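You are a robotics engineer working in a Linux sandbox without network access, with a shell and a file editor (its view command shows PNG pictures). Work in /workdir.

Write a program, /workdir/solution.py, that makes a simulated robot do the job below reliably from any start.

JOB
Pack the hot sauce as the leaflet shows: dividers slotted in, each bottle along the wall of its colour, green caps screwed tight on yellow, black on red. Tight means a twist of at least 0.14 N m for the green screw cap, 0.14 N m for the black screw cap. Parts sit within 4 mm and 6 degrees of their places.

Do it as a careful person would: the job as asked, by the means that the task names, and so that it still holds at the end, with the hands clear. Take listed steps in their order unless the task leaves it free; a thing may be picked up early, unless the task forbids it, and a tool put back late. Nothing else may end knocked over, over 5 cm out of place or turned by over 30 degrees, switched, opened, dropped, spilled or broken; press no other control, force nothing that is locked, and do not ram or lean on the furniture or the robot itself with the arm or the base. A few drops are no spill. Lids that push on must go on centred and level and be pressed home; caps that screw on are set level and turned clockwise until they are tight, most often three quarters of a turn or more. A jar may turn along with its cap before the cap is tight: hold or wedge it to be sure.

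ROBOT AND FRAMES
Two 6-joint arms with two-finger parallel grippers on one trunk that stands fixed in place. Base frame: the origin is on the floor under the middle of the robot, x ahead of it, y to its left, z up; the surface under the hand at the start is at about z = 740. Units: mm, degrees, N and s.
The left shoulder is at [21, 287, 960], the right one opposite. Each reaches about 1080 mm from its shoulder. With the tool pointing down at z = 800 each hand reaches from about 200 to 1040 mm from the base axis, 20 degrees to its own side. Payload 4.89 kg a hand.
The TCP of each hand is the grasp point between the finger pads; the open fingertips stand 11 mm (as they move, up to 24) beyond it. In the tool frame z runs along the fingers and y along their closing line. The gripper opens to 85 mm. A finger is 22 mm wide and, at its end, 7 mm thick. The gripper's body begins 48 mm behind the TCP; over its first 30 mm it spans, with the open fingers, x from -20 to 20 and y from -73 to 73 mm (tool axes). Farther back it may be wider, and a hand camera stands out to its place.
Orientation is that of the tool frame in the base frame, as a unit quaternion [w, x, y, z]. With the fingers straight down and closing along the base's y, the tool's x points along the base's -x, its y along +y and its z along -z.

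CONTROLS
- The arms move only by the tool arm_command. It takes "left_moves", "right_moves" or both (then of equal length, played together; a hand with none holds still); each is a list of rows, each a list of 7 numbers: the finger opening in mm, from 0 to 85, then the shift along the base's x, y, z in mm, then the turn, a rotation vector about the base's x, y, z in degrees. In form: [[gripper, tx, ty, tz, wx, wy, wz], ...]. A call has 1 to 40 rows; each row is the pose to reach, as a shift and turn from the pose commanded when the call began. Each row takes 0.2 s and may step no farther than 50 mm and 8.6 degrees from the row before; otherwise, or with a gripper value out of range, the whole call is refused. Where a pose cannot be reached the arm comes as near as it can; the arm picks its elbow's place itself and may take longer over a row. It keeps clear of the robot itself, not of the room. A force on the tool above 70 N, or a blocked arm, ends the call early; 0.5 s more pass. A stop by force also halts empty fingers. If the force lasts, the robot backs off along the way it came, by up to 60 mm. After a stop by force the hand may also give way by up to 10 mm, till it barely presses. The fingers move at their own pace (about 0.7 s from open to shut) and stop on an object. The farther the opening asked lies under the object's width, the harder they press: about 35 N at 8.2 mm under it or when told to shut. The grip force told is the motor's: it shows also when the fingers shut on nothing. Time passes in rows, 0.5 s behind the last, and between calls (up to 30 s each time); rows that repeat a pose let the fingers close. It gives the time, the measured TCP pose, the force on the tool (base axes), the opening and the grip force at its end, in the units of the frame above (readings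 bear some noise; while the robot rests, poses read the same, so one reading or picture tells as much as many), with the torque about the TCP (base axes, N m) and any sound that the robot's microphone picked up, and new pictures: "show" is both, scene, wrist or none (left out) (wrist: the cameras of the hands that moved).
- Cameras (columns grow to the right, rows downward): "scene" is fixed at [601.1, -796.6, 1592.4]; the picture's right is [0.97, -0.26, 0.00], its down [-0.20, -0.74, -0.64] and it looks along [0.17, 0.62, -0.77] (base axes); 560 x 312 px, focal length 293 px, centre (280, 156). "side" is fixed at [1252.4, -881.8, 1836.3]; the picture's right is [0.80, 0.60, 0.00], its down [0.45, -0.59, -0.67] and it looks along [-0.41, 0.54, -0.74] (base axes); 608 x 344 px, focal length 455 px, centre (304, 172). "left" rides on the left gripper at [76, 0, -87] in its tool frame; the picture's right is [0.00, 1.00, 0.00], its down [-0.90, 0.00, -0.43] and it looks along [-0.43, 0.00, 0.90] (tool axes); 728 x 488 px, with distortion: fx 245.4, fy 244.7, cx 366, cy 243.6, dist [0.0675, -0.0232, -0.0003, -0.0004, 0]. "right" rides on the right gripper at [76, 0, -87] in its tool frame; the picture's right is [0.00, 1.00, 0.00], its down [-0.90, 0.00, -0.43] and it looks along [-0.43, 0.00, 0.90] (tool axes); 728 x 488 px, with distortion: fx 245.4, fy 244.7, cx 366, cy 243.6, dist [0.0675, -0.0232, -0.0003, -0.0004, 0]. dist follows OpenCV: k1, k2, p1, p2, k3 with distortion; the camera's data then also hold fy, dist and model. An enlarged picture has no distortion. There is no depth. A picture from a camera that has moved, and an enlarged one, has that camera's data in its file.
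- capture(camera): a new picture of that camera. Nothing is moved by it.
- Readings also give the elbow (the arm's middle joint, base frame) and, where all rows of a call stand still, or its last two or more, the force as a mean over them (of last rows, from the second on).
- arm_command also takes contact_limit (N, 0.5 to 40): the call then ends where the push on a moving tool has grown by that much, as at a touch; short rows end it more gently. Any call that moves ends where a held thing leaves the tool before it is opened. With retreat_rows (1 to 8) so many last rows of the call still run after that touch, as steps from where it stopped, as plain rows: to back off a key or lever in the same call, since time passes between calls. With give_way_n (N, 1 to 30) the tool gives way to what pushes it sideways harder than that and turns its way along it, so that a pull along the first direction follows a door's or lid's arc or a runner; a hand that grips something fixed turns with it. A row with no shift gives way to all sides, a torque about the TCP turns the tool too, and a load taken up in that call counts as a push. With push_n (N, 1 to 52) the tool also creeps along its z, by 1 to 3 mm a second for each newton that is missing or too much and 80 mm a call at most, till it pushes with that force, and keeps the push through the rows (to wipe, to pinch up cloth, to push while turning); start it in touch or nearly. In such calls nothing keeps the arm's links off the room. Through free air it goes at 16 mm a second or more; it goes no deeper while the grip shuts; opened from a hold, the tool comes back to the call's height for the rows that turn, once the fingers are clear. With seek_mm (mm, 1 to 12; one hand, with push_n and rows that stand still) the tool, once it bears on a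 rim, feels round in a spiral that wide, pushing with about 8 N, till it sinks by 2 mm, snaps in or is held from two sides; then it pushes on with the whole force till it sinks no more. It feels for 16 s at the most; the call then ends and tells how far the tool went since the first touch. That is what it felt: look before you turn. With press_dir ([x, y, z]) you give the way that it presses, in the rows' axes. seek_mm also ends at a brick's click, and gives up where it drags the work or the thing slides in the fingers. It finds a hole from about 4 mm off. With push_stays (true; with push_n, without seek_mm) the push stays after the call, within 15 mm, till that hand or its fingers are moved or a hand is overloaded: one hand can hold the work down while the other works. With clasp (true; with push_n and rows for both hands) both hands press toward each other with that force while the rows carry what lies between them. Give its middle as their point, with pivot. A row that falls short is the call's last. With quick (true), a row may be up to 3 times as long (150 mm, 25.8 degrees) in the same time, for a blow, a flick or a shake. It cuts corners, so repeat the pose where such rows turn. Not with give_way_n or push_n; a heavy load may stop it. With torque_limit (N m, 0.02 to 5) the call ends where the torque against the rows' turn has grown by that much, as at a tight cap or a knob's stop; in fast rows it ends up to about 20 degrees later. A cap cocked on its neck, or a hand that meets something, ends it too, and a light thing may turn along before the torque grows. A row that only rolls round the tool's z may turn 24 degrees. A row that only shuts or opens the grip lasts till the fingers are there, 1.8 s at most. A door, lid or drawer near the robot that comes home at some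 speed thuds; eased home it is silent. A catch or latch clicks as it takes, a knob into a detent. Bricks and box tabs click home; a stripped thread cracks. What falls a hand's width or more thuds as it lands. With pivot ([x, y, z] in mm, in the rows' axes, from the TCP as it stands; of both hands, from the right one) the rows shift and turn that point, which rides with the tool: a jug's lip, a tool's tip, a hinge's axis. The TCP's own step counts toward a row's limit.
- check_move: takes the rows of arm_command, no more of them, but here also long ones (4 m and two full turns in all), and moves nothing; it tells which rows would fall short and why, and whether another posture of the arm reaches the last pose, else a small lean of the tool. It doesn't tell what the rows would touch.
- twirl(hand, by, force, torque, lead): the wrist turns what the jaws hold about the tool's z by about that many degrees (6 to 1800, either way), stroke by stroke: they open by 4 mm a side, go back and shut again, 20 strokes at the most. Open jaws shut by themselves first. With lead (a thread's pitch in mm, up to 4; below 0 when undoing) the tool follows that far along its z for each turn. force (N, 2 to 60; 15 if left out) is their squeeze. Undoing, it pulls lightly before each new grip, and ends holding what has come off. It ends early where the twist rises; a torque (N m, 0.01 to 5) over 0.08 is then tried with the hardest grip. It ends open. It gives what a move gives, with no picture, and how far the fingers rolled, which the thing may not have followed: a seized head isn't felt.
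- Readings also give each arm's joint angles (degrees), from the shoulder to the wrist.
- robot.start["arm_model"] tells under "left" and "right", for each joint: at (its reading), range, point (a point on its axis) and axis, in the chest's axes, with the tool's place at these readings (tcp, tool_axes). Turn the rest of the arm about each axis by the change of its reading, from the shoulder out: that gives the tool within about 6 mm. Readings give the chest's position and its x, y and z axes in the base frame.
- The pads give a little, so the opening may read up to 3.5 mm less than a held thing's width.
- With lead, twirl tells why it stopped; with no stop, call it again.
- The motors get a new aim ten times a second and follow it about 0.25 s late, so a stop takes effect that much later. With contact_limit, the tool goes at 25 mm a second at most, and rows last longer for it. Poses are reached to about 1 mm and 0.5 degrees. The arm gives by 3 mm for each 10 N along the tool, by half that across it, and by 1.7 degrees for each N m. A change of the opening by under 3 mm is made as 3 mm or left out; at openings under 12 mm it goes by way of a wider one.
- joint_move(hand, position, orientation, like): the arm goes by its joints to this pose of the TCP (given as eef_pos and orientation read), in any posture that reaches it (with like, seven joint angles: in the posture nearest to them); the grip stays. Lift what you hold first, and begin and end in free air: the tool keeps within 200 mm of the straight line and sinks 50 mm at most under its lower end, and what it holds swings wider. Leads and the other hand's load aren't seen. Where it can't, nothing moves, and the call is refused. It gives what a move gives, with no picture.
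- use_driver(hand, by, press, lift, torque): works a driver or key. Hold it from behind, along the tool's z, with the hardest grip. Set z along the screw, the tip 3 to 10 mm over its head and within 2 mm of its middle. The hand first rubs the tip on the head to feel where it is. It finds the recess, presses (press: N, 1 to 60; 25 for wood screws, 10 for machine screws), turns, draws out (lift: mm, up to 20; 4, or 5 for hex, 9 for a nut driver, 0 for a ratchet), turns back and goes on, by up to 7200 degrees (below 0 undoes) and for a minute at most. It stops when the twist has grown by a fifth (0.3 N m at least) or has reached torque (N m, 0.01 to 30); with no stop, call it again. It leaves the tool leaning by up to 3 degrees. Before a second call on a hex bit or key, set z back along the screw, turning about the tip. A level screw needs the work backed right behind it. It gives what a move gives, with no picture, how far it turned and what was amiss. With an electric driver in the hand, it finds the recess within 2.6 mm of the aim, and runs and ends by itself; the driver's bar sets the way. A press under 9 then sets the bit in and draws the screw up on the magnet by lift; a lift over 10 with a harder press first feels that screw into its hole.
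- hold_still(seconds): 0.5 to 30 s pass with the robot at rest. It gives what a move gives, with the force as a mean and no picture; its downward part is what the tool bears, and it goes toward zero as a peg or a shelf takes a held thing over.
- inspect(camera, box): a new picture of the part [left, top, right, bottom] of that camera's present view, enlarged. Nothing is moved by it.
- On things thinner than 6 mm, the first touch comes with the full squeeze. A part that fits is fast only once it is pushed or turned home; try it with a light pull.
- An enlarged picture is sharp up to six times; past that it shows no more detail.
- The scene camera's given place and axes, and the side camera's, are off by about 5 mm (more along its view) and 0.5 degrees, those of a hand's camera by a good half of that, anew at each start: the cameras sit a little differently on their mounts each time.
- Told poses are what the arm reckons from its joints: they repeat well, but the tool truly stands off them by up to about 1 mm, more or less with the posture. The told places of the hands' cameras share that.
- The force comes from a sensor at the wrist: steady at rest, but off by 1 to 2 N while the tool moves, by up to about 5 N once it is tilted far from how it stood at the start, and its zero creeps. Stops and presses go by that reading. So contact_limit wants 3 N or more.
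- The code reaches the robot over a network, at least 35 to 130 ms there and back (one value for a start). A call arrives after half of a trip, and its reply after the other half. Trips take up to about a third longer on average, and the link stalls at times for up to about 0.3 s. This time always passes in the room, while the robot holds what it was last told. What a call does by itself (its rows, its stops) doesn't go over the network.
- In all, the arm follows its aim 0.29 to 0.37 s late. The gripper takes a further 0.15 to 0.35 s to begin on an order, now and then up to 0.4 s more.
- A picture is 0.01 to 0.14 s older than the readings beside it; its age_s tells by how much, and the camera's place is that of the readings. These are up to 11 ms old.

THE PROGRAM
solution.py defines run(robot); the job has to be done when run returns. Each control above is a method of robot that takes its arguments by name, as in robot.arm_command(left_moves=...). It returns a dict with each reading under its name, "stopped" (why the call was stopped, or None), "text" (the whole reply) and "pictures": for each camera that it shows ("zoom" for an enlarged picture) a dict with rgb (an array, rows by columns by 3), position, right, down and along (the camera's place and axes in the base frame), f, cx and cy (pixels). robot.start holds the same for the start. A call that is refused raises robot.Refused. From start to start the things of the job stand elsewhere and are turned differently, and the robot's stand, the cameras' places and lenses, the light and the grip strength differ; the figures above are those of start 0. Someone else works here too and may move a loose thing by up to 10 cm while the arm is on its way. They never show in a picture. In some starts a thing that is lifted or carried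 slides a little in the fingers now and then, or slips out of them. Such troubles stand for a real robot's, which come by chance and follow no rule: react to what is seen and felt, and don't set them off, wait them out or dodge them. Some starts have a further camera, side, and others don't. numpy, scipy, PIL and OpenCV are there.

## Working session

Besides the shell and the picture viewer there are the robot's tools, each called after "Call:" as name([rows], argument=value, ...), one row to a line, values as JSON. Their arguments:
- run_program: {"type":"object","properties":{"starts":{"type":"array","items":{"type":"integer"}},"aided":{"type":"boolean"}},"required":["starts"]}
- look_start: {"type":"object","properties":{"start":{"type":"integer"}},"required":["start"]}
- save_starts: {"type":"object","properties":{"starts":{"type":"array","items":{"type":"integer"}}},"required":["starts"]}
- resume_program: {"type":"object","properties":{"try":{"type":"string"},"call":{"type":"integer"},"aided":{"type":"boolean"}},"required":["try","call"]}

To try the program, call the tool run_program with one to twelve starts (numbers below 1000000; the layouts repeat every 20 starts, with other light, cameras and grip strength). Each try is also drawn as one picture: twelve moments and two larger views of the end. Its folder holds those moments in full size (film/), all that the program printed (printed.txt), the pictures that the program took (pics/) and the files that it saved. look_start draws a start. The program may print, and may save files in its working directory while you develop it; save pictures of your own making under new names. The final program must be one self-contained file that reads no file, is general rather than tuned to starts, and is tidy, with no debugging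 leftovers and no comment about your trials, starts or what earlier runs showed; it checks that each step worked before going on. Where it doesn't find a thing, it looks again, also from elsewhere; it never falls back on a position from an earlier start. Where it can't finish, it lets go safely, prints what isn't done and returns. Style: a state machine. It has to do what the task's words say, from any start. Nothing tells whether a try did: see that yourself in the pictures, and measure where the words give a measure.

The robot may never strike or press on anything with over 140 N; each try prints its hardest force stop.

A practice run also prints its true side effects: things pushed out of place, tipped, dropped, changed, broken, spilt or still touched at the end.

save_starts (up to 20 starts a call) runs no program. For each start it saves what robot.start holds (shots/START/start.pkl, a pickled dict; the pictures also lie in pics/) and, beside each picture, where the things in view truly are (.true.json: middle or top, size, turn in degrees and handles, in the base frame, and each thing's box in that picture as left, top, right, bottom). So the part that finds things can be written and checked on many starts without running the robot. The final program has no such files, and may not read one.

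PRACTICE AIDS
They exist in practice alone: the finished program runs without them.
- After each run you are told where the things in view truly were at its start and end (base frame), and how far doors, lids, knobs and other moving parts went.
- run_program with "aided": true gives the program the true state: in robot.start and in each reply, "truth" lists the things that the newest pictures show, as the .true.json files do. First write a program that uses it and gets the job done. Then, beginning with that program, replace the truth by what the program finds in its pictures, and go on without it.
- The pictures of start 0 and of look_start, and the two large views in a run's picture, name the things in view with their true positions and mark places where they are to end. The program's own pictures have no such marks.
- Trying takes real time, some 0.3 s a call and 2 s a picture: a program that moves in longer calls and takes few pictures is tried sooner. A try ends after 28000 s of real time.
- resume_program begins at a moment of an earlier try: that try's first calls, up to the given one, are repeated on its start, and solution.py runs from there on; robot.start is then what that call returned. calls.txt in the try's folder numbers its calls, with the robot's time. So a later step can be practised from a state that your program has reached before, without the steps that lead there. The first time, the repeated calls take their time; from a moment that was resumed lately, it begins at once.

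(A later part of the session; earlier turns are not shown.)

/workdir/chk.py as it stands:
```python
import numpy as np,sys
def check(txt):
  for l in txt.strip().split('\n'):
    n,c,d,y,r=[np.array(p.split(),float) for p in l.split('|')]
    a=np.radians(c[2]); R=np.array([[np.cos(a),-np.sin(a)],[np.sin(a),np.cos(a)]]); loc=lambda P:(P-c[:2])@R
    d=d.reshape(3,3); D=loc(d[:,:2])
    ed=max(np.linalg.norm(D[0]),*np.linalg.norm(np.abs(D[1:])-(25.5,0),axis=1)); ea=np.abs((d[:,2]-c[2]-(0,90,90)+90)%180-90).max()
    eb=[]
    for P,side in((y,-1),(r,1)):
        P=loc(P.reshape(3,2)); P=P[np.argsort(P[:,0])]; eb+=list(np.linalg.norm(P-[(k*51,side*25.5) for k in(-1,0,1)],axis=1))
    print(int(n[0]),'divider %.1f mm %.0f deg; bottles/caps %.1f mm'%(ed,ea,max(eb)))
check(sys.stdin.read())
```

Call:
run_program(starts=[134,135,136,137,138,139,140,141,142,143], aided=false)

```text
start 134: the program ran to its end; ended at 857 s after 457 calls; force stops 0; side effects: none; picture: runs/057_start134/film.png
truly, at the start (base frame, mm): sauce carton middle [697.0, 62.0, 777.0], turned 110.0 degrees; long divider middle [757.0, 350.0, 776.0], turned -90.0 degrees; short divider middle [715.0, 350.0, 776.0], turned -90.0 degrees; short divider middle [673.0, 350.0, 776.0], turned -90.0 degrees; yellow sauce bottle middle [774.0, -309.0, 810.0], turned -12.0 degrees; yellow sauce bottle middle [603.0, -247.0, 810.0], turned 34.0 degrees; yellow sauce bottle middle [565.0, -162.0, 810.0], turned -34.0 degrees; red sauce bottle middle [534.0, -453.0, 810.0], turned -178.0 degrees; red sauce bottle middle [647.0, -345.0, 810.0], turned -55.0 degrees; red sauce bottle middle [870.0, -391.0, 810.0], turned 20.0 degrees; green screw cap middle [451.0, -2.0, 748.0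], turned 142.0 degrees; green screw cap middle [633.0, -476.0, 748.0], turned -21.0 degrees; green screw cap middle [567.0, 257.0, 748.0], turned -1.0 degrees; black screw cap middle [476.0, 459.0, 748.0], turned -147.0 degrees; black screw cap middle [726.0, -127.0, 748.0], turned 72.0 degrees; black screw cap middle [573.0, 342.0, 748.0], turned -155.0 degrees
truly, at the end (base frame, mm): sauce carton middle [699.0, 59.0, 777.0], turned 110.0 degrees; long divider middle [700.0, 58.0, 779.0], turned 110.0 degrees; short divider middle [709.0, 34.0, 779.0], turned -160.0 degrees; short divider middle [691.0, 82.0, 779.0], turned -160.0 degrees; yellow sauce bottle middle [739.0, 20.0, 817.0], turned -9.0 degrees; yellow sauce bottle middle [725.0, 66.0, 817.0], turned 46.0 degrees; yellow sauce bottle middle [708.0, 114.0, 817.0], turned -31.0 degrees; red sauce bottle middle [692.0, 3.0, 817.0], turned -166.0 degrees; red sauce bottle middle [661.0, 97.0, 817.0], turned -43.0 degrees; red sauce bottle middle [677.0, 49.0, 817.0], turned 47.0 degrees; green screw cap middle [725.0, 66.0, 882.0], turned 134.0 degrees; green screw cap middle [708.0, 114.0, 882.0], turned 48.0 degrees; green screw cap middle [739.0, 20.0, 882.0], turned -46.0 degrees; black screw cap middle [677.0, 49.0, 882.0], turned 143.0 degrees; black screw cap middle [661.0, 97.0, 882.0], turned 53.0 degrees; black screw cap middle [692.0, 3.0, 882.0], turned 151.0 degrees
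Trouble: the part slipped out of the fingers
Trouble: the part slipped out of the fingers
The hot sauce is packed.

start 135: the program ran to its end; ended at 791 s after 408 calls; force stops 0; side effects: none; picture: runs/057_start135/film.png
truly, at the start (base frame, mm): sauce carton middle [600.0, 10.0, 777.0], turned 158.0 degrees; long divider middle [707.0, 350.0, 776.0], turned -90.0 degrees; short divider middle [665.0, 350.0, 776.0], turned -90.0 degrees; short divider middle [623.0, 350.0, 776.0], turned -90.0 degrees; yellow sauce bottle middle [703.0, -182.0, 810.0], turned -178.0 degrees; yellow sauce bottle middle [616.0, -180.0, 810.0], turned 150.0 degrees; yellow sauce bottle middle [749.0, -83.0, 810.0], turned 34.0 degrees; red sauce bottle middle [477.0, -139.0, 810.0], turned 173.0 degrees; red sauce bottle middle [400.0, -65.0, 810.0], turned -88.0 degrees; red sauce bottle middle [667.0, -305.0, 810.0], turned 167.0 degrees; green screw cap middle [600.0, 204.0, 748.0], turned -72.0 degrees; green screw cap middle [566.0, -393.0, 748.0], turned -111.0 degrees; green screw cap middle [427.0, 186.0, 748.0], turned 25.0 degrees; black screw cap middle [754.0, 189.0, 748.0], turned 143.0 degrees; black screw cap middle [528.0, -226.0, 748.0], turned 103.0 degrees; black screw cap middle [429.0, 73.0, 748.0], turned -56.0 degrees
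truly, at the end (base frame, mm): sauce carton middle [606.0, 9.0, 777.0], turned 158.0 degrees; long divider middle [607.0, 8.0, 779.0], turned 158.0 degrees; short divider middle [583.0, 18.0, 779.0], turned 68.0 degrees; short divider middle [630.0, -1.0, 779.0], turned 68.0 degrees; yellow sauce bottle middle [661.0, 13.0, 817.0], turned 165.0 degrees; yellow sauce bottle middle [617.0, 32.0, 817.0], turned 138.0 degrees; yellow sauce bottle middle [571.0, 52.0, 817.0], turned 39.0 degrees; red sauce bottle middle [643.0, -34.0, 817.0], turned 178.0 degrees; red sauce bottle middle [597.0, -15.0, 817.0], turned -119.0 degrees; red sauce bottle middle [551.0, 5.0, 817.0], turned 163.0 degrees; green screw cap middle [661.0, 13.0, 882.0], turned -120.0 degrees; green screw cap middle [571.0, 52.0, 882.0], turned -91.0 degrees; green screw cap middle [617.0, 32.0, 882.0], turned -18.0 degrees; black screw cap middle [551.0, 5.0, 882.0], turned 92.0 degrees; black screw cap middle [597.0, -15.0, 882.0], turned 99.0 degrees; black screw cap middle [643.0, -34.0, 882.0], turned -69.0 degrees
Trouble: the black cap is not where it was
The hot sauce is packed.

start 136: the program ran to its end; ended at 827 s after 417 calls; force stops 0; side effects: none; picture: runs/057_start136/film.png
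truly, at the start (base frame, mm): sauce carton middle [661.0, 12.0, 776.0], turned -168.0 degrees; long divider middle [657.0, 250.0, 776.0], turned -90.0 degrees; short divider middle [615.0, 250.0, 776.0], turned -90.0 degrees; short divider middle [573.0, 250.0, 776.0], turned -90.0 degrees; yellow sauce bottle middle [649.0, -366.0, 810.0], turned -110.0 degrees; yellow sauce bottle middle [382.0, -418.0, 810.0], turned -112.0 degrees; yellow sauce bottle middle [690.0, -246.0, 810.0], turned -96.0 degrees; red sauce bottle middle [379.0, -59.0, 810.0], turned -99.0 degrees; red sauce bottle middle [456.0, -235.0, 810.0], turned 70.0 degrees; red sauce bottle middle [609.0, -497.0, 810.0], turned 150.0 degrees; green screw cap middle [372.0, 106.0, 748.0], turned 149.0 degrees; green screw cap middle [423.0, -340.0, 748.0], turned 87.0 degrees; green screw cap middle [328.0, 6.0, 748.0], turned 128.0 degrees; black screw cap middle [498.0, 142.0, 748.0], turned 129.0 degrees; black screw cap middle [544.0, -244.0, 748.0], turned 81.0 degrees; black screw cap middle [654.0, 126.0, 748.0], turned 174.0 degrees
truly, at the end (base frame, mm): sauce carton middle [667.0, 15.0, 776.0], turned -170.0 degrees; long divider middle [668.0, 15.0, 778.0], turned 10.0 degrees; short divider middle [643.0, 11.0, 779.0], turned -80.0 degrees; short divider middle [693.0, 19.0, 777.0], turned -80.0 degrees; yellow sauce bottle middle [666.0, 42.0, 816.0], turned -91.0 degrees; yellow sauce bottle middle [616.0, 31.0, 817.0], turned -69.0 degrees; yellow sauce bottle middle [715.0, 48.0, 815.0], turned -84.0 degrees; red sauce bottle middle [722.0, 0.0, 815.0], turned -108.0 degrees; red sauce bottle middle [674.0, -8.0, 816.0], turned 74.0 degrees; red sauce bottle middle [624.0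, -17.0, 817.0], turned 166.0 degrees; green screw cap middle [716.0, 48.0, 880.0], turned 122.0 degrees; green screw cap middle [618.0, 31.0, 882.0], turned 110.0 degrees; green screw cap middle [668.0, 42.0, 881.0], turned 119.0 degrees; black screw cap middle [724.0, 0.0, 880.0], turned 102.0 degrees; black screw cap middle [676.0, -8.0, 881.0], turned 74.0 degrees; black screw cap middle [626.0, -17.0, 882.0], turned -176.0 degrees
Trouble: the green cap is not where it was
The hot sauce is packed.

start 137: the program ran to its end; ended at 1507 s after 844 calls; force stops 0; side effects: sauce cap3 on the floor; picture: runs/057_start137/film.png
truly, at the start (base frame, mm): sauce carton middle [731.0, -30.0, 777.0], turned 116.0 degrees; long divider middle [807.0, 250.0, 776.0], turned -90.0 degrees; short divider middle [765.0, 250.0, 776.0], turned -90.0 degrees; short divider middle [723.0, 250.0, 776.0], turned -90.0 degrees; yellow sauce bottle middle [720.0, -238.0, 810.0], turned 60.0 degrees; yellow sauce bottle middle [510.0, -531.0, 810.0], turned 60.0 degrees; yellow sauce bottle middle [507.0, -29.0, 810.0], turned -100.0 degrees; red sauce bottle middle [662.0, -309.0, 810.0], turned 175.0 degrees; red sauce bottle middle [526.0, -302.0, 810.0], turned -108.0 degrees; red sauce bottle middle [602.0, -445.0, 810.0], turned 174.0 degrees; green screw cap middle [577.0, 154.0, 748.0], turned -1.0 degrees; green screw cap middle [552.0, -205.0, 748.0], turned -140.0 degrees; green screw cap middle [596.0, 250.0, 748.0], turned -3.0 degrees; black screw cap middle [525.0, 356.0, 748.0], turned -16.0 degrees; black screw cap middle [875.0, -488.0, 748.0], turned -108.0 degrees; black screw cap middle [510.0, 145.0, 748.0], turned 5.0 degrees
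truly, at the end (base frame, mm): sauce carton middle [731.0, -30.0, 777.0], turned 115.0 degrees; long divider middle [731.0, -31.0, 779.0], turned -65.0 degrees; short divider middle [720.0, -8.0, 779.0], turned 25.0 degrees; short divider middle [741.0, -54.0, 779.0], turned 25.0 degrees; yellow sauce bottle middle [731.0, 27.0, 817.0], turned 83.0 degrees; yellow sauce bottle middle [752.0, -19.0, 817.0], turned 115.0 degrees; yellow sauce bottle middle [776.0, -66.0, 817.0], turned -120.0 degrees; red sauce bottle middle [688.0, 3.0, 817.0], turned -179.0 degrees; red sauce bottle middle [707.0, -41.0, 817.0], turned -79.0 degrees; red sauce bottle middle [728.0, -86.0, 817.0], turned 179.0 degrees; green screw cap middle [577.0, 154.0, 748.0], turned -1.0 degrees; green screw cap middle [552.0, -205.0, 748.0], turned -140.0 degrees; green screw cap middle [596.0, 250.0, 748.0], turned -3.0 degrees; black screw cap middle [217.0, 289.0, 8.0], turned -142.0 degrees; black screw cap middle [688.0, 3.0, 882.0], turned -102.0 degrees; black screw cap middle [728.0, -86.0, 882.0], turned -40.0 degrees
Trouble: the part slipped out of the fingers
Trouble: the black cap is not where it was
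Trouble: the part slipped out of the fingers
Trouble: the black cap is not where it was
Trouble: the black cap is not where it was
Trouble: the black cap is not where it was
Trouble: the black cap is not where it was
Trouble: the black cap is not where it was
Trouble: the black cap is not where it was
Trouble: the black cap is not where it was
Trouble: no black cap is within reach
Trouble: no black cap is within reach
Trouble: no black cap is within reach
Trouble: the black cap is not where it was
Trouble: the black cap is getting no nearer to its place
Trouble: no black cap is within reach
Not done: black cap, green cap, green cap, green cap (no black cap is within reach).

start 138: the program ran to its end; ended at 893 s after 446 calls; force stops 0; side effects: none; picture: runs/057_start138/film.png
truly, at the start (base frame, mm): sauce carton middle [630.0, -23.0, 777.0], turned 56.0 degrees; long divider middle [707.0, 300.0, 776.0], turned -90.0 degrees; short divider middle [665.0, 300.0, 776.0], turned -90.0 degrees; short divider middle [623.0, 300.0, 776.0], turned -90.0 degrees; yellow sauce bottle middle [625.0, -208.0, 810.0], turned -93.0 degrees; yellow sauce bottle middle [433.0, -88.0, 810.0], turned -157.0 degrees; yellow sauce bottle middle [565.0, -329.0, 810.0], turned 8.0 degrees; red sauce bottle middle [537.0, -207.0, 810.0], turned 66.0 degrees; red sauce bottle middle [421.0, 36.0, 810.0], turned -124.0 degrees; red sauce bottle middle [649.0, -446.0, 810.0], turned -11.0 degrees; green screw cap middle [436.0, 131.0, 748.0], turned -84.0 degrees; green screw cap middle [744.0, -262.0, 748.0], turned 89.0 degrees; green screw cap middle [574.0, 202.0, 748.0], turned -69.0 degrees; black screw cap middle [501.0, 213.0, 748.0], turned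 121.0 degrees; black screw cap middle [408.0, -260.0, 748.0], turned 92.0 degrees; black screw cap middle [693.0, 164.0, 748.0], turned 37.0 degrees
truly, at the end (base frame, mm): sauce carton middle [632.0, -22.0, 777.0], turned 55.0 degrees; long divider middle [631.0, -22.0, 779.0], turned -125.0 degrees; short divider middle [646.0, 0.0, 779.0], turned 146.0 degrees; short divider middle [617.0, -43.0, 779.0], turned 145.0 degrees; yellow sauce bottle middle [682.0, 4.0, 817.0], turned -96.0 degrees; yellow sauce bottle middle [653.0, -39.0, 817.0], turned -175.0 degrees; yellow sauce bottle middle [623.0, -76.0, 817.0], turned 83.0 degrees; red sauce bottle middle [638.0, 34.0, 817.0], turned 58.0 degrees; red sauce bottle middle [610.0, -8.0, 817.0], turned 78.0 degrees; red sauce bottle middle [581.0, -47.0, 817.0], turned 10.0 degrees; green screw cap middle [682.0, 4.0, 882.0], turned -117.0 degrees; green screw cap middle [653.0, -39.0, 882.0], turned 75.0 degrees; green screw cap middle [623.0, -76.0, 882.0], turned -171.0 degrees; black screw cap middle [610.0, -8.0, 882.0], turned -54.0 degrees; black screw cap middle [638.0, 34.0, 882.0], turned 93.0 degrees; black screw cap middle [581.0, -47.0, 882.0], turned 37.0 degrees
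Trouble: the part slipped out of the fingers
Trouble: the fingers did not shut on the cap
The hot sauce is packed.

start 139: the program ran to its end; ended at 761 s after 375 calls; force stops 0; side effects: none; picture: runs/057_start139/film.png
truly, at the start (base frame, mm): sauce carton middle [607.0, 10.0, 777.0], turned 100.0 degrees; long divider middle [757.0, 300.0, 776.0], turned -90.0 degrees; short divider middle [715.0, 300.0, 776.0], turned -90.0 degrees; short divider middle [673.0, 300.0, 776.0], turned -90.0 degrees; yellow sauce bottle middle [750.0, -263.0, 810.0], turned 35.0 degrees; yellow sauce bottle middle [472.0, -302.0, 810.0], turned 90.0 degrees; yellow sauce bottle middle [754.0, -186.0, 810.0], turned 167.0 degrees; red sauce bottle middle [800.0, -49.0, 810.0], turned 6.0 degrees; red sauce bottle middle [530.0, -468.0, 810.0], turned -43.0 degrees; red sauce bottle middle [616.0, -183.0, 810.0], turned -6.0 degrees; green screw cap middle [831.0, 339.0, 748.0], turned 54.0 degrees; green screw cap middle [675.0, -254.0, 748.0], turned 136.0 degrees; green screw cap middle [530.0, 223.0, 748.0], turned 72.0 degrees; black screw cap middle [586.0, 266.0, 748.0], turned -125.0 degrees; black screw cap middle [764.0, -119.0, 748.0], turned -46.0 degrees; black screw cap middle [509.0, 362.0, 748.0], turned 2.0 degrees
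truly, at the end (base frame, mm): sauce carton middle [610.0, 9.0, 777.0], turned 99.0 degrees; long divider middle [610.0, 9.0, 779.0], turned 99.0 degrees; short divider middle [606.0, 34.0, 779.0], turned -171.0 degrees; short divider middle [615.0, -16.0, 779.0], turned -171.0 degrees; yellow sauce bottle middle [635.0, 11.0, 817.0], turned 43.0 degrees; yellow sauce bottle middle [642.0, -36.0, 817.0], turned 86.0 degrees; yellow sauce bottle middle [626.0, 62.0, 817.0], turned 164.0 degrees; red sauce bottle middle [585.0, 4.0, 817.0], turned 0.0 degrees; red sauce bottle middle [593.0, -45.0, 817.0], turned -40.0 degrees; red sauce bottle middle [577.0, 54.0, 817.0], turned -12.0 degrees; green screw cap middle [635.0, 11.0, 882.0], turned 3.0 degrees; green screw cap middle [626.0, 62.0, 882.0], turned 144.0 degrees; green screw cap middle [642.0, -36.0, 882.0], turned 24.0 degrees; black screw cap middle [593.0, -45.0, 882.0], turned 160.0 degrees; black screw cap middle [577.0, 54.0, 882.0], turned -57.0 degrees; black screw cap middle [585.0, 4.0, 882.0], turned -67.0 degrees
The hot sauce is packed.

start 140: the program ran to its end; ended at 934 s after 468 calls; force stops 0; side effects: none; picture: runs/057_start140/film.png
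truly, at the start (base frame, mm): sauce carton middle [729.0, -67.0, 777.0], turned -143.0 degrees; long divider middle [857.0, 250.0, 776.0], turned -90.0 degrees; short divider middle [815.0, 250.0, 776.0], turned -90.0 degrees; short divider middle [773.0, 250.0, 776.0], turned -90.0 degrees; yellow sauce bottle middle [604.0, -472.0, 810.0], turned -11.0 degrees; yellow sauce bottle middle [681.0, -263.0, 810.0], turned 41.0 degrees; yellow sauce bottle middle [568.0, -271.0, 810.0], turned -158.0 degrees; red sauce bottle middle [875.0, -340.0, 810.0], turned -100.0 degrees; red sauce bottle middle [887.0, -50.0, 810.0], turned -71.0 degrees; red sauce bottle middle [858.0, -467.0, 810.0], turned -93.0 degrees; green screw cap middle [616.0, 167.0, 748.0], turned -174.0 degrees; green screw cap middle [523.0, -184.0, 748.0], turned -161.0 degrees; green screw cap middle [674.0, 270.0, 748.0], turned 42.0 degrees; black screw cap middle [787.0, 125.0, 748.0], turned -169.0 degrees; black screw cap middle [812.0, -567.0, 748.0], turned 11.0 degrees; black screw cap middle [616.0, 98.0, 748.0], turned -119.0 degrees
truly, at the end (base frame, mm): sauce carton middle [731.0, -65.0, 777.0], turned -144.0 degrees; long divider middle [731.0, -65.0, 779.0], turned 35.0 degrees; short divider middle [753.0, -51.0, 779.0], turned -54.0 degrees; short divider middle [711.0, -80.0, 779.0], turned -54.0 degrees; yellow sauce bottle middle [675.0, -72.0, 817.0], turned 5.0 degrees; yellow sauce bottle middle [756.0, -14.0, 817.0], turned 58.0 degrees; yellow sauce bottle middle [717.0, -42.0, 817.0], turned -160.0 degrees; red sauce bottle middle [787.0, -57.0, 817.0], turned -90.0 degrees; red sauce bottle middle [704.0, -115.0, 817.0], turned -104.0 degrees; red sauce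 bottle middle [746.0, -84.0, 817.0], turned -88.0 degrees; green screw cap middle [675.0, -72.0, 882.0], turned 129.0 degrees; green screw cap middle [756.0, -14.0, 882.0], turned -170.0 degrees; green screw cap middle [717.0, -42.0, 882.0], turned -23.0 degrees; black screw cap middle [746.0, -84.0, 882.0], turned -152.0 degrees; black screw cap middle [787.0, -57.0, 882.0], turned 23.0 degrees; black screw cap middle [704.0, -115.0, 882.0], turned -169.0 degrees
Trouble: the part slipped out of the fingers
Trouble: the part slipped out of the fingers
The hot sauce is packed.

start 141: the program ran to its end; ended at 795 s after 411 calls; force stops 0; side effects: none; picture: runs/057_start141/film.png
truly, at the start (base frame, mm): sauce carton middle [680.0, -54.0, 777.0], turned -98.0 degrees; long divider middle [757.0, 300.0, 776.0], turned -90.0 degrees; short divider middle [715.0, 300.0, 776.0], turned -90.0 degrees; short divider middle [673.0, 300.0, 776.0], turned -90.0 degrees; yellow sauce bottle middle [761.0, -420.0, 810.0], turned -45.0 degrees; yellow sauce bottle middle [451.0, -190.0, 810.0], turned -172.0 degrees; yellow sauce bottle middle [789.0, -203.0, 810.0], turned 4.0 degrees; red sauce bottle middle [893.0, -288.0, 810.0], turned -126.0 degrees; red sauce bottle middle [534.0, -230.0, 810.0], turned 50.0 degrees; red sauce bottle middle [789.0, -308.0, 810.0], turned 128.0 degrees; green screw cap middle [454.0, 51.0, 748.0], turned -88.0 degrees; green screw cap middle [681.0, -507.0, 748.0], turned 58.0 degrees; green screw cap middle [513.0, 153.0, 748.0], turned 160.0 degrees; black screw cap middle [604.0, 271.0, 748.0], turned -107.0 degrees; black screw cap middle [699.0, -221.0, 748.0], turned -90.0 degrees; black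 screw cap middle [548.0, 267.0, 748.0], turned -96.0 degrees
truly, at the end (base frame, mm): sauce carton middle [683.0, -51.0, 777.0], turned -99.0 degrees; long divider middle [683.0, -52.0, 779.0], turned 81.0 degrees; short divider middle [687.0, -27.0, 779.0], turned 171.0 degrees; short divider middle [679.0, -77.0, 779.0], turned 170.0 degrees; yellow sauce bottle middle [648.0, -96.0, 817.0], turned -29.0 degrees; yellow sauce bottle middle [657.0, -46.0, 817.0], turned 171.0 degrees; yellow sauce bottle middle [667.0, 1.0, 817.0], turned 6.0 degrees; red sauce bottle middle [699.0, -104.0, 817.0], turned -128.0 degrees; red sauce bottle middle [716.0, -6.0, 817.0], turned 59.0 degrees; red sauce bottle middle [708.0, -54.0, 817.0], turned 129.0 degrees; green screw cap middle [648.0, -96.0, 882.0], turned -134.0 degrees; green screw cap middle [667.0, 1.0, 882.0], turned 64.0 degrees; green screw cap middle [657.0, -46.0, 882.0], turned 105.0 degrees; black screw cap middle [699.0, -104.0, 882.0], turned -171.0 degrees; black screw cap middle [716.0, -6.0, 882.0], turned -136.0 degrees; black screw cap middle [708.0, -54.0, 882.0], turned -151.0 degrees
Trouble: the green cap is not where it was
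The hot sauce is packed.

start 142: the program ran to its end; ended at 732 s after 378 calls; force stops 0; side effects: none; picture: runs/057_start142/film.png
truly, at the start (base frame, mm): sauce carton middle [663.0, 5.0, 777.0], turned -106.0 degrees; long divider middle [807.0, 300.0, 776.0], turned -90.0 degrees; short divider middle [765.0, 300.0, 776.0], turned -90.0 degrees; short divider middle [723.0, 300.0, 776.0], turned -90.0 degrees; yellow sauce bottle middle [740.0, -266.0, 810.0], turned -159.0 degrees; yellow sauce bottle middle [532.0, -225.0, 810.0], turned -152.0 degrees; yellow sauce bottle middle [803.0, -508.0, 810.0], turned -30.0 degrees; red sauce bottle middle [829.0, -240.0, 810.0], turned -111.0 degrees; red sauce bottle middle [836.0, -125.0, 810.0], turned 41.0 degrees; red sauce bottle middle [573.0, -354.0, 810.0], turned 159.0 degrees; green screw cap middle [632.0, 368.0, 748.0], turned 55.0 degrees; green screw cap middle [660.0, -227.0, 748.0], turned 109.0 degrees; green screw cap middle [863.0, 138.0, 748.0], turned -180.0 degrees; black screw cap middle [590.0, 253.0, 748.0], turned -4.0 degrees; black screw cap middle [526.0, -127.0, 748.0], turned -135.0 degrees; black screw cap middle [587.0, 180.0, 748.0], turned 112.0 degrees
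truly, at the end (base frame, mm): sauce carton middle [665.0, 9.0, 777.0], turned -106.0 degrees; long divider middle [665.0, 9.0, 779.0], turned 74.0 degrees; short divider middle [673.0, 33.0, 779.0], turned 164.0 degrees; short divider middle [658.0, -15.0, 779.0], turned 164.0 degrees; yellow sauce bottle middle [640.0, 18.0, 817.0], turned -157.0 degrees; yellow sauce bottle middle [656.0, 64.0, 817.0], turned -139.0 degrees; yellow sauce bottle middle [625.0, -31.0, 817.0], turned -22.0 degrees; red sauce bottle middle [689.0, 2.0, 817.0], turned -101.0 degrees; red sauce bottle middle [704.0, 49.0, 817.0], turned 27.0 degrees; red sauce bottle middle [674.0, -46.0, 817.0], turned 167.0 degrees; green screw cap middle [640.0, 18.0, 882.0], turned -19.0 degrees; green screw cap middle [656.0, 64.0, 882.0], turned 111.0 degrees; green screw cap middle [625.0, -31.0, 882.0], turned 116.0 degrees; black screw cap middle [689.0, 2.0, 882.0], turned -56.0 degrees; black screw cap middle [704.0, 49.0, 882.0], turned -164.0 degrees; black screw cap middle [674.0, -46.0, 882.0], turned 69.0 degrees
The hot sauce is packed.

start 143: the program ran to its end; ended at 759 s after 401 calls; force stops 0; side effects: none; picture: runs/057_start143/film.png
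truly, at the start (base frame, mm): sauce carton middle [722.0, 25.0, 777.0], turned 87.0 degrees; long divider middle [807.0, 250.0, 776.0], turned -90.0 degrees; short divider middle [765.0, 250.0, 776.0], turned -90.0 degrees; short divider middle [723.0, 250.0, 776.0], turned -90.0 degrees; yellow sauce bottle middle [608.0, -221.0, 810.0], turned 57.0 degrees; yellow sauce bottle middle [773.0, -403.0, 810.0], turned -55.0 degrees; yellow sauce bottle middle [851.0, -73.0, 810.0], turned 108.0 degrees; red sauce bottle middle [686.0, -492.0, 810.0], turned 27.0 degrees; red sauce bottle middle [519.0, -97.0, 810.0], turned 24.0 degrees; red sauce bottle middle [769.0, -262.0, 810.0], turned 63.0 degrees; green screw cap middle [641.0, 213.0, 748.0], turned 118.0 degrees; green screw cap middle [500.0, -344.0, 748.0], turned 93.0 degrees; green screw cap middle [565.0, 167.0, 748.0], turned 148.0 degrees; black screw cap middle [844.0, 50.0, 748.0], turned -109.0 degrees; black screw cap middle [546.0, 35.0, 748.0], turned -122.0 degrees; black screw cap middle [590.0, 315.0, 748.0], turned 170.0 degrees
truly, at the end (base frame, mm): sauce carton middle [723.0, 23.0, 777.0], turned 86.0 degrees; long divider middle [723.0, 23.0, 779.0], turned -94.0 degrees; short divider middle [725.0, 48.0, 779.0], turned -4.0 degrees; short divider middle [721.0, -3.0, 779.0], turned -4.0 degrees; yellow sauce bottle middle [750.0, 19.0, 817.0], turned 67.0 degrees; yellow sauce bottle middle [743.0, -30.0, 817.0], turned -48.0 degrees; yellow sauce bottle middle [753.0, 70.0, 817.0], turned 95.0 degrees; red sauce bottle middle [694.0, -25.0, 817.0], turned 43.0 degrees; red sauce bottle middle [701.0, 74.0, 817.0], turned 18.0 degrees; red sauce bottle middle [698.0, 23.0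, 817.0], turned 60.0 degrees; green screw cap middle [743.0, -30.0, 882.0], turned 53.0 degrees; green screw cap middle [753.0, 70.0, 882.0], turned 82.0 degrees; green screw cap middle [750.0, 19.0, 882.0], turned 116.0 degrees; black screw cap middle [694.0, -25.0, 882.0], turned -2.0 degrees; black screw cap middle [701.0, 74.0, 882.0], turned -140.0 degrees; black screw cap middle [698.0, 23.0, 882.0], turned 112.0 degrees
The hot sauce is packed.
```

```bash
cd /workdir && cmp solution.py cand_057.py && cmp solution.py runs/057_start143/solution.py && echo same; python3 chk.py <<'EOF'
134|699 59 110|700 58 110 709 34 -160 691 82 -160|739 20 725 66 708 114|692 3 661 97 677 49
135|606 9 158|607 8 158 583 18 68 630 -1 68|661 13 617 32 571 52|643 -34 597 -15 551 5
136|667 15 -170|668 15 10 643 11 -80 693 19 -80|666 42 616 31 715 48|722 0 674 -8 624 -17
138|632 -22 55|631 -22 -125 646 0 146 617 -43 145|682 4 653 -39 623 -76|638 34 610 -8 581 -47
139|610 9 99|610 9 99 606 34 -171 615 -16 -171|635 11 642 -36 626 62|585 4 593 -45 577 54
140|731 -65 -144|731 -65 35 753 -51 -54 711 -80 -54|675 -72 756 -14 717 -42|787 -57 704 -115 746 -84
141|683 -51 -99|683 -52 81 687 -27 171 679 -77 170|648 -96 657 -46 667 1|699 -104 716 -6 708 -54
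142|665 9 -106|665 9 74 673 33 164 658 -15 164|640 18 656 64 625 -31|689 2 704 49 674 -46
143|723 23 86|723 23 -94 725 48 -4 721 -3 -4|750 19 743 -30 753 70|694 -25 701 74 698 23
EOF
```

```text
same
134 divider 1.6 mm 0 deg; bottles/caps 3.6 mm
135 divider 1.4 mm 0 deg; bottles/caps 2.7 mm
136 divider 1.2 mm 0 deg; bottles/caps 3.9 mm
138 divider 1.3 mm 1 deg; bottles/caps 2.5 mm
139 divider 1.0 mm 0 deg; bottles/caps 2.0 mm
140 divider 1.7 mm 1 deg; bottles/caps 2.6 mm
141 divider 1.2 mm 1 deg; bottles/caps 2.7 mm
142 divider 1.1 mm 0 deg; bottles/caps 2.5 mm
143 divider 0.6 mm 0 deg; bottles/caps 2.7 mm
```

View /workdir/runs/057_start137/film.png

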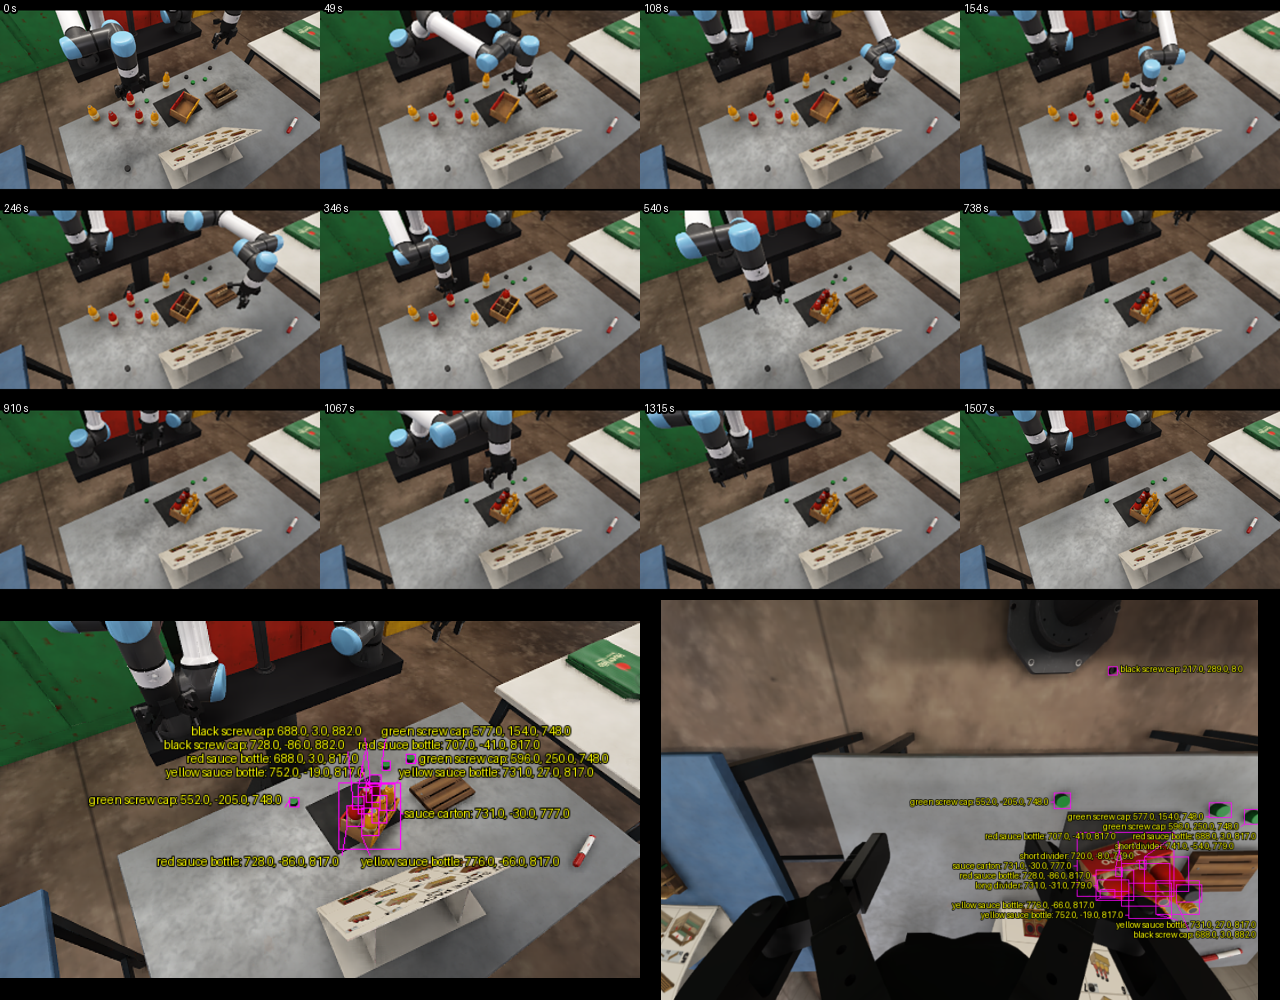

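```bash
cd /workdir && cmp solution.py cand_057.py && echo identical && python3 -m py_compile solution.py && wc -l solution.py && grep -nE "open\(|pickle|truth|\.true|imwrite|\.save\(|np\.load|TODO|DEBUG|start [0-9]+|run 0[0-9]+" solution.py | head -20; echo ---; for s in 134 135 136 137 138 139 140 141 142 143; do echo "== $s"; tail -n 4 runs/057_start$s/printed.txt; done
```

```text
identical
1881 solution.py
---
== 134
Trouble: the part slipped out of the fingers
Trouble: the part slipped out of the fingers
The hot sauce is packed.
== 135
Trouble: the black cap is not where it was
The hot sauce is packed.
== 136
Trouble: the green cap is not where it was
The hot sauce is packed.
== 137
Trouble: the black cap is not where it was
Trouble: the black cap is getting no nearer to its place
Trouble: no black cap is within reach
Not done: black cap, green cap, green cap, green cap (no black cap is within reach).
== 138
Trouble: the part slipped out of the fingers
Trouble: the fingers did not shut on the cap
The hot sauce is packed.
== 139
The hot sauce is packed.
== 140
Trouble: the part slipped out of the fingers
Trouble: the part slipped out of the fingers
The hot sauce is packed.
== 141
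Trouble: the green cap is not where it was
The hot sauce is packed.
== 142
The hot sauce is packed.
== 143
The hot sauce is packed.
```

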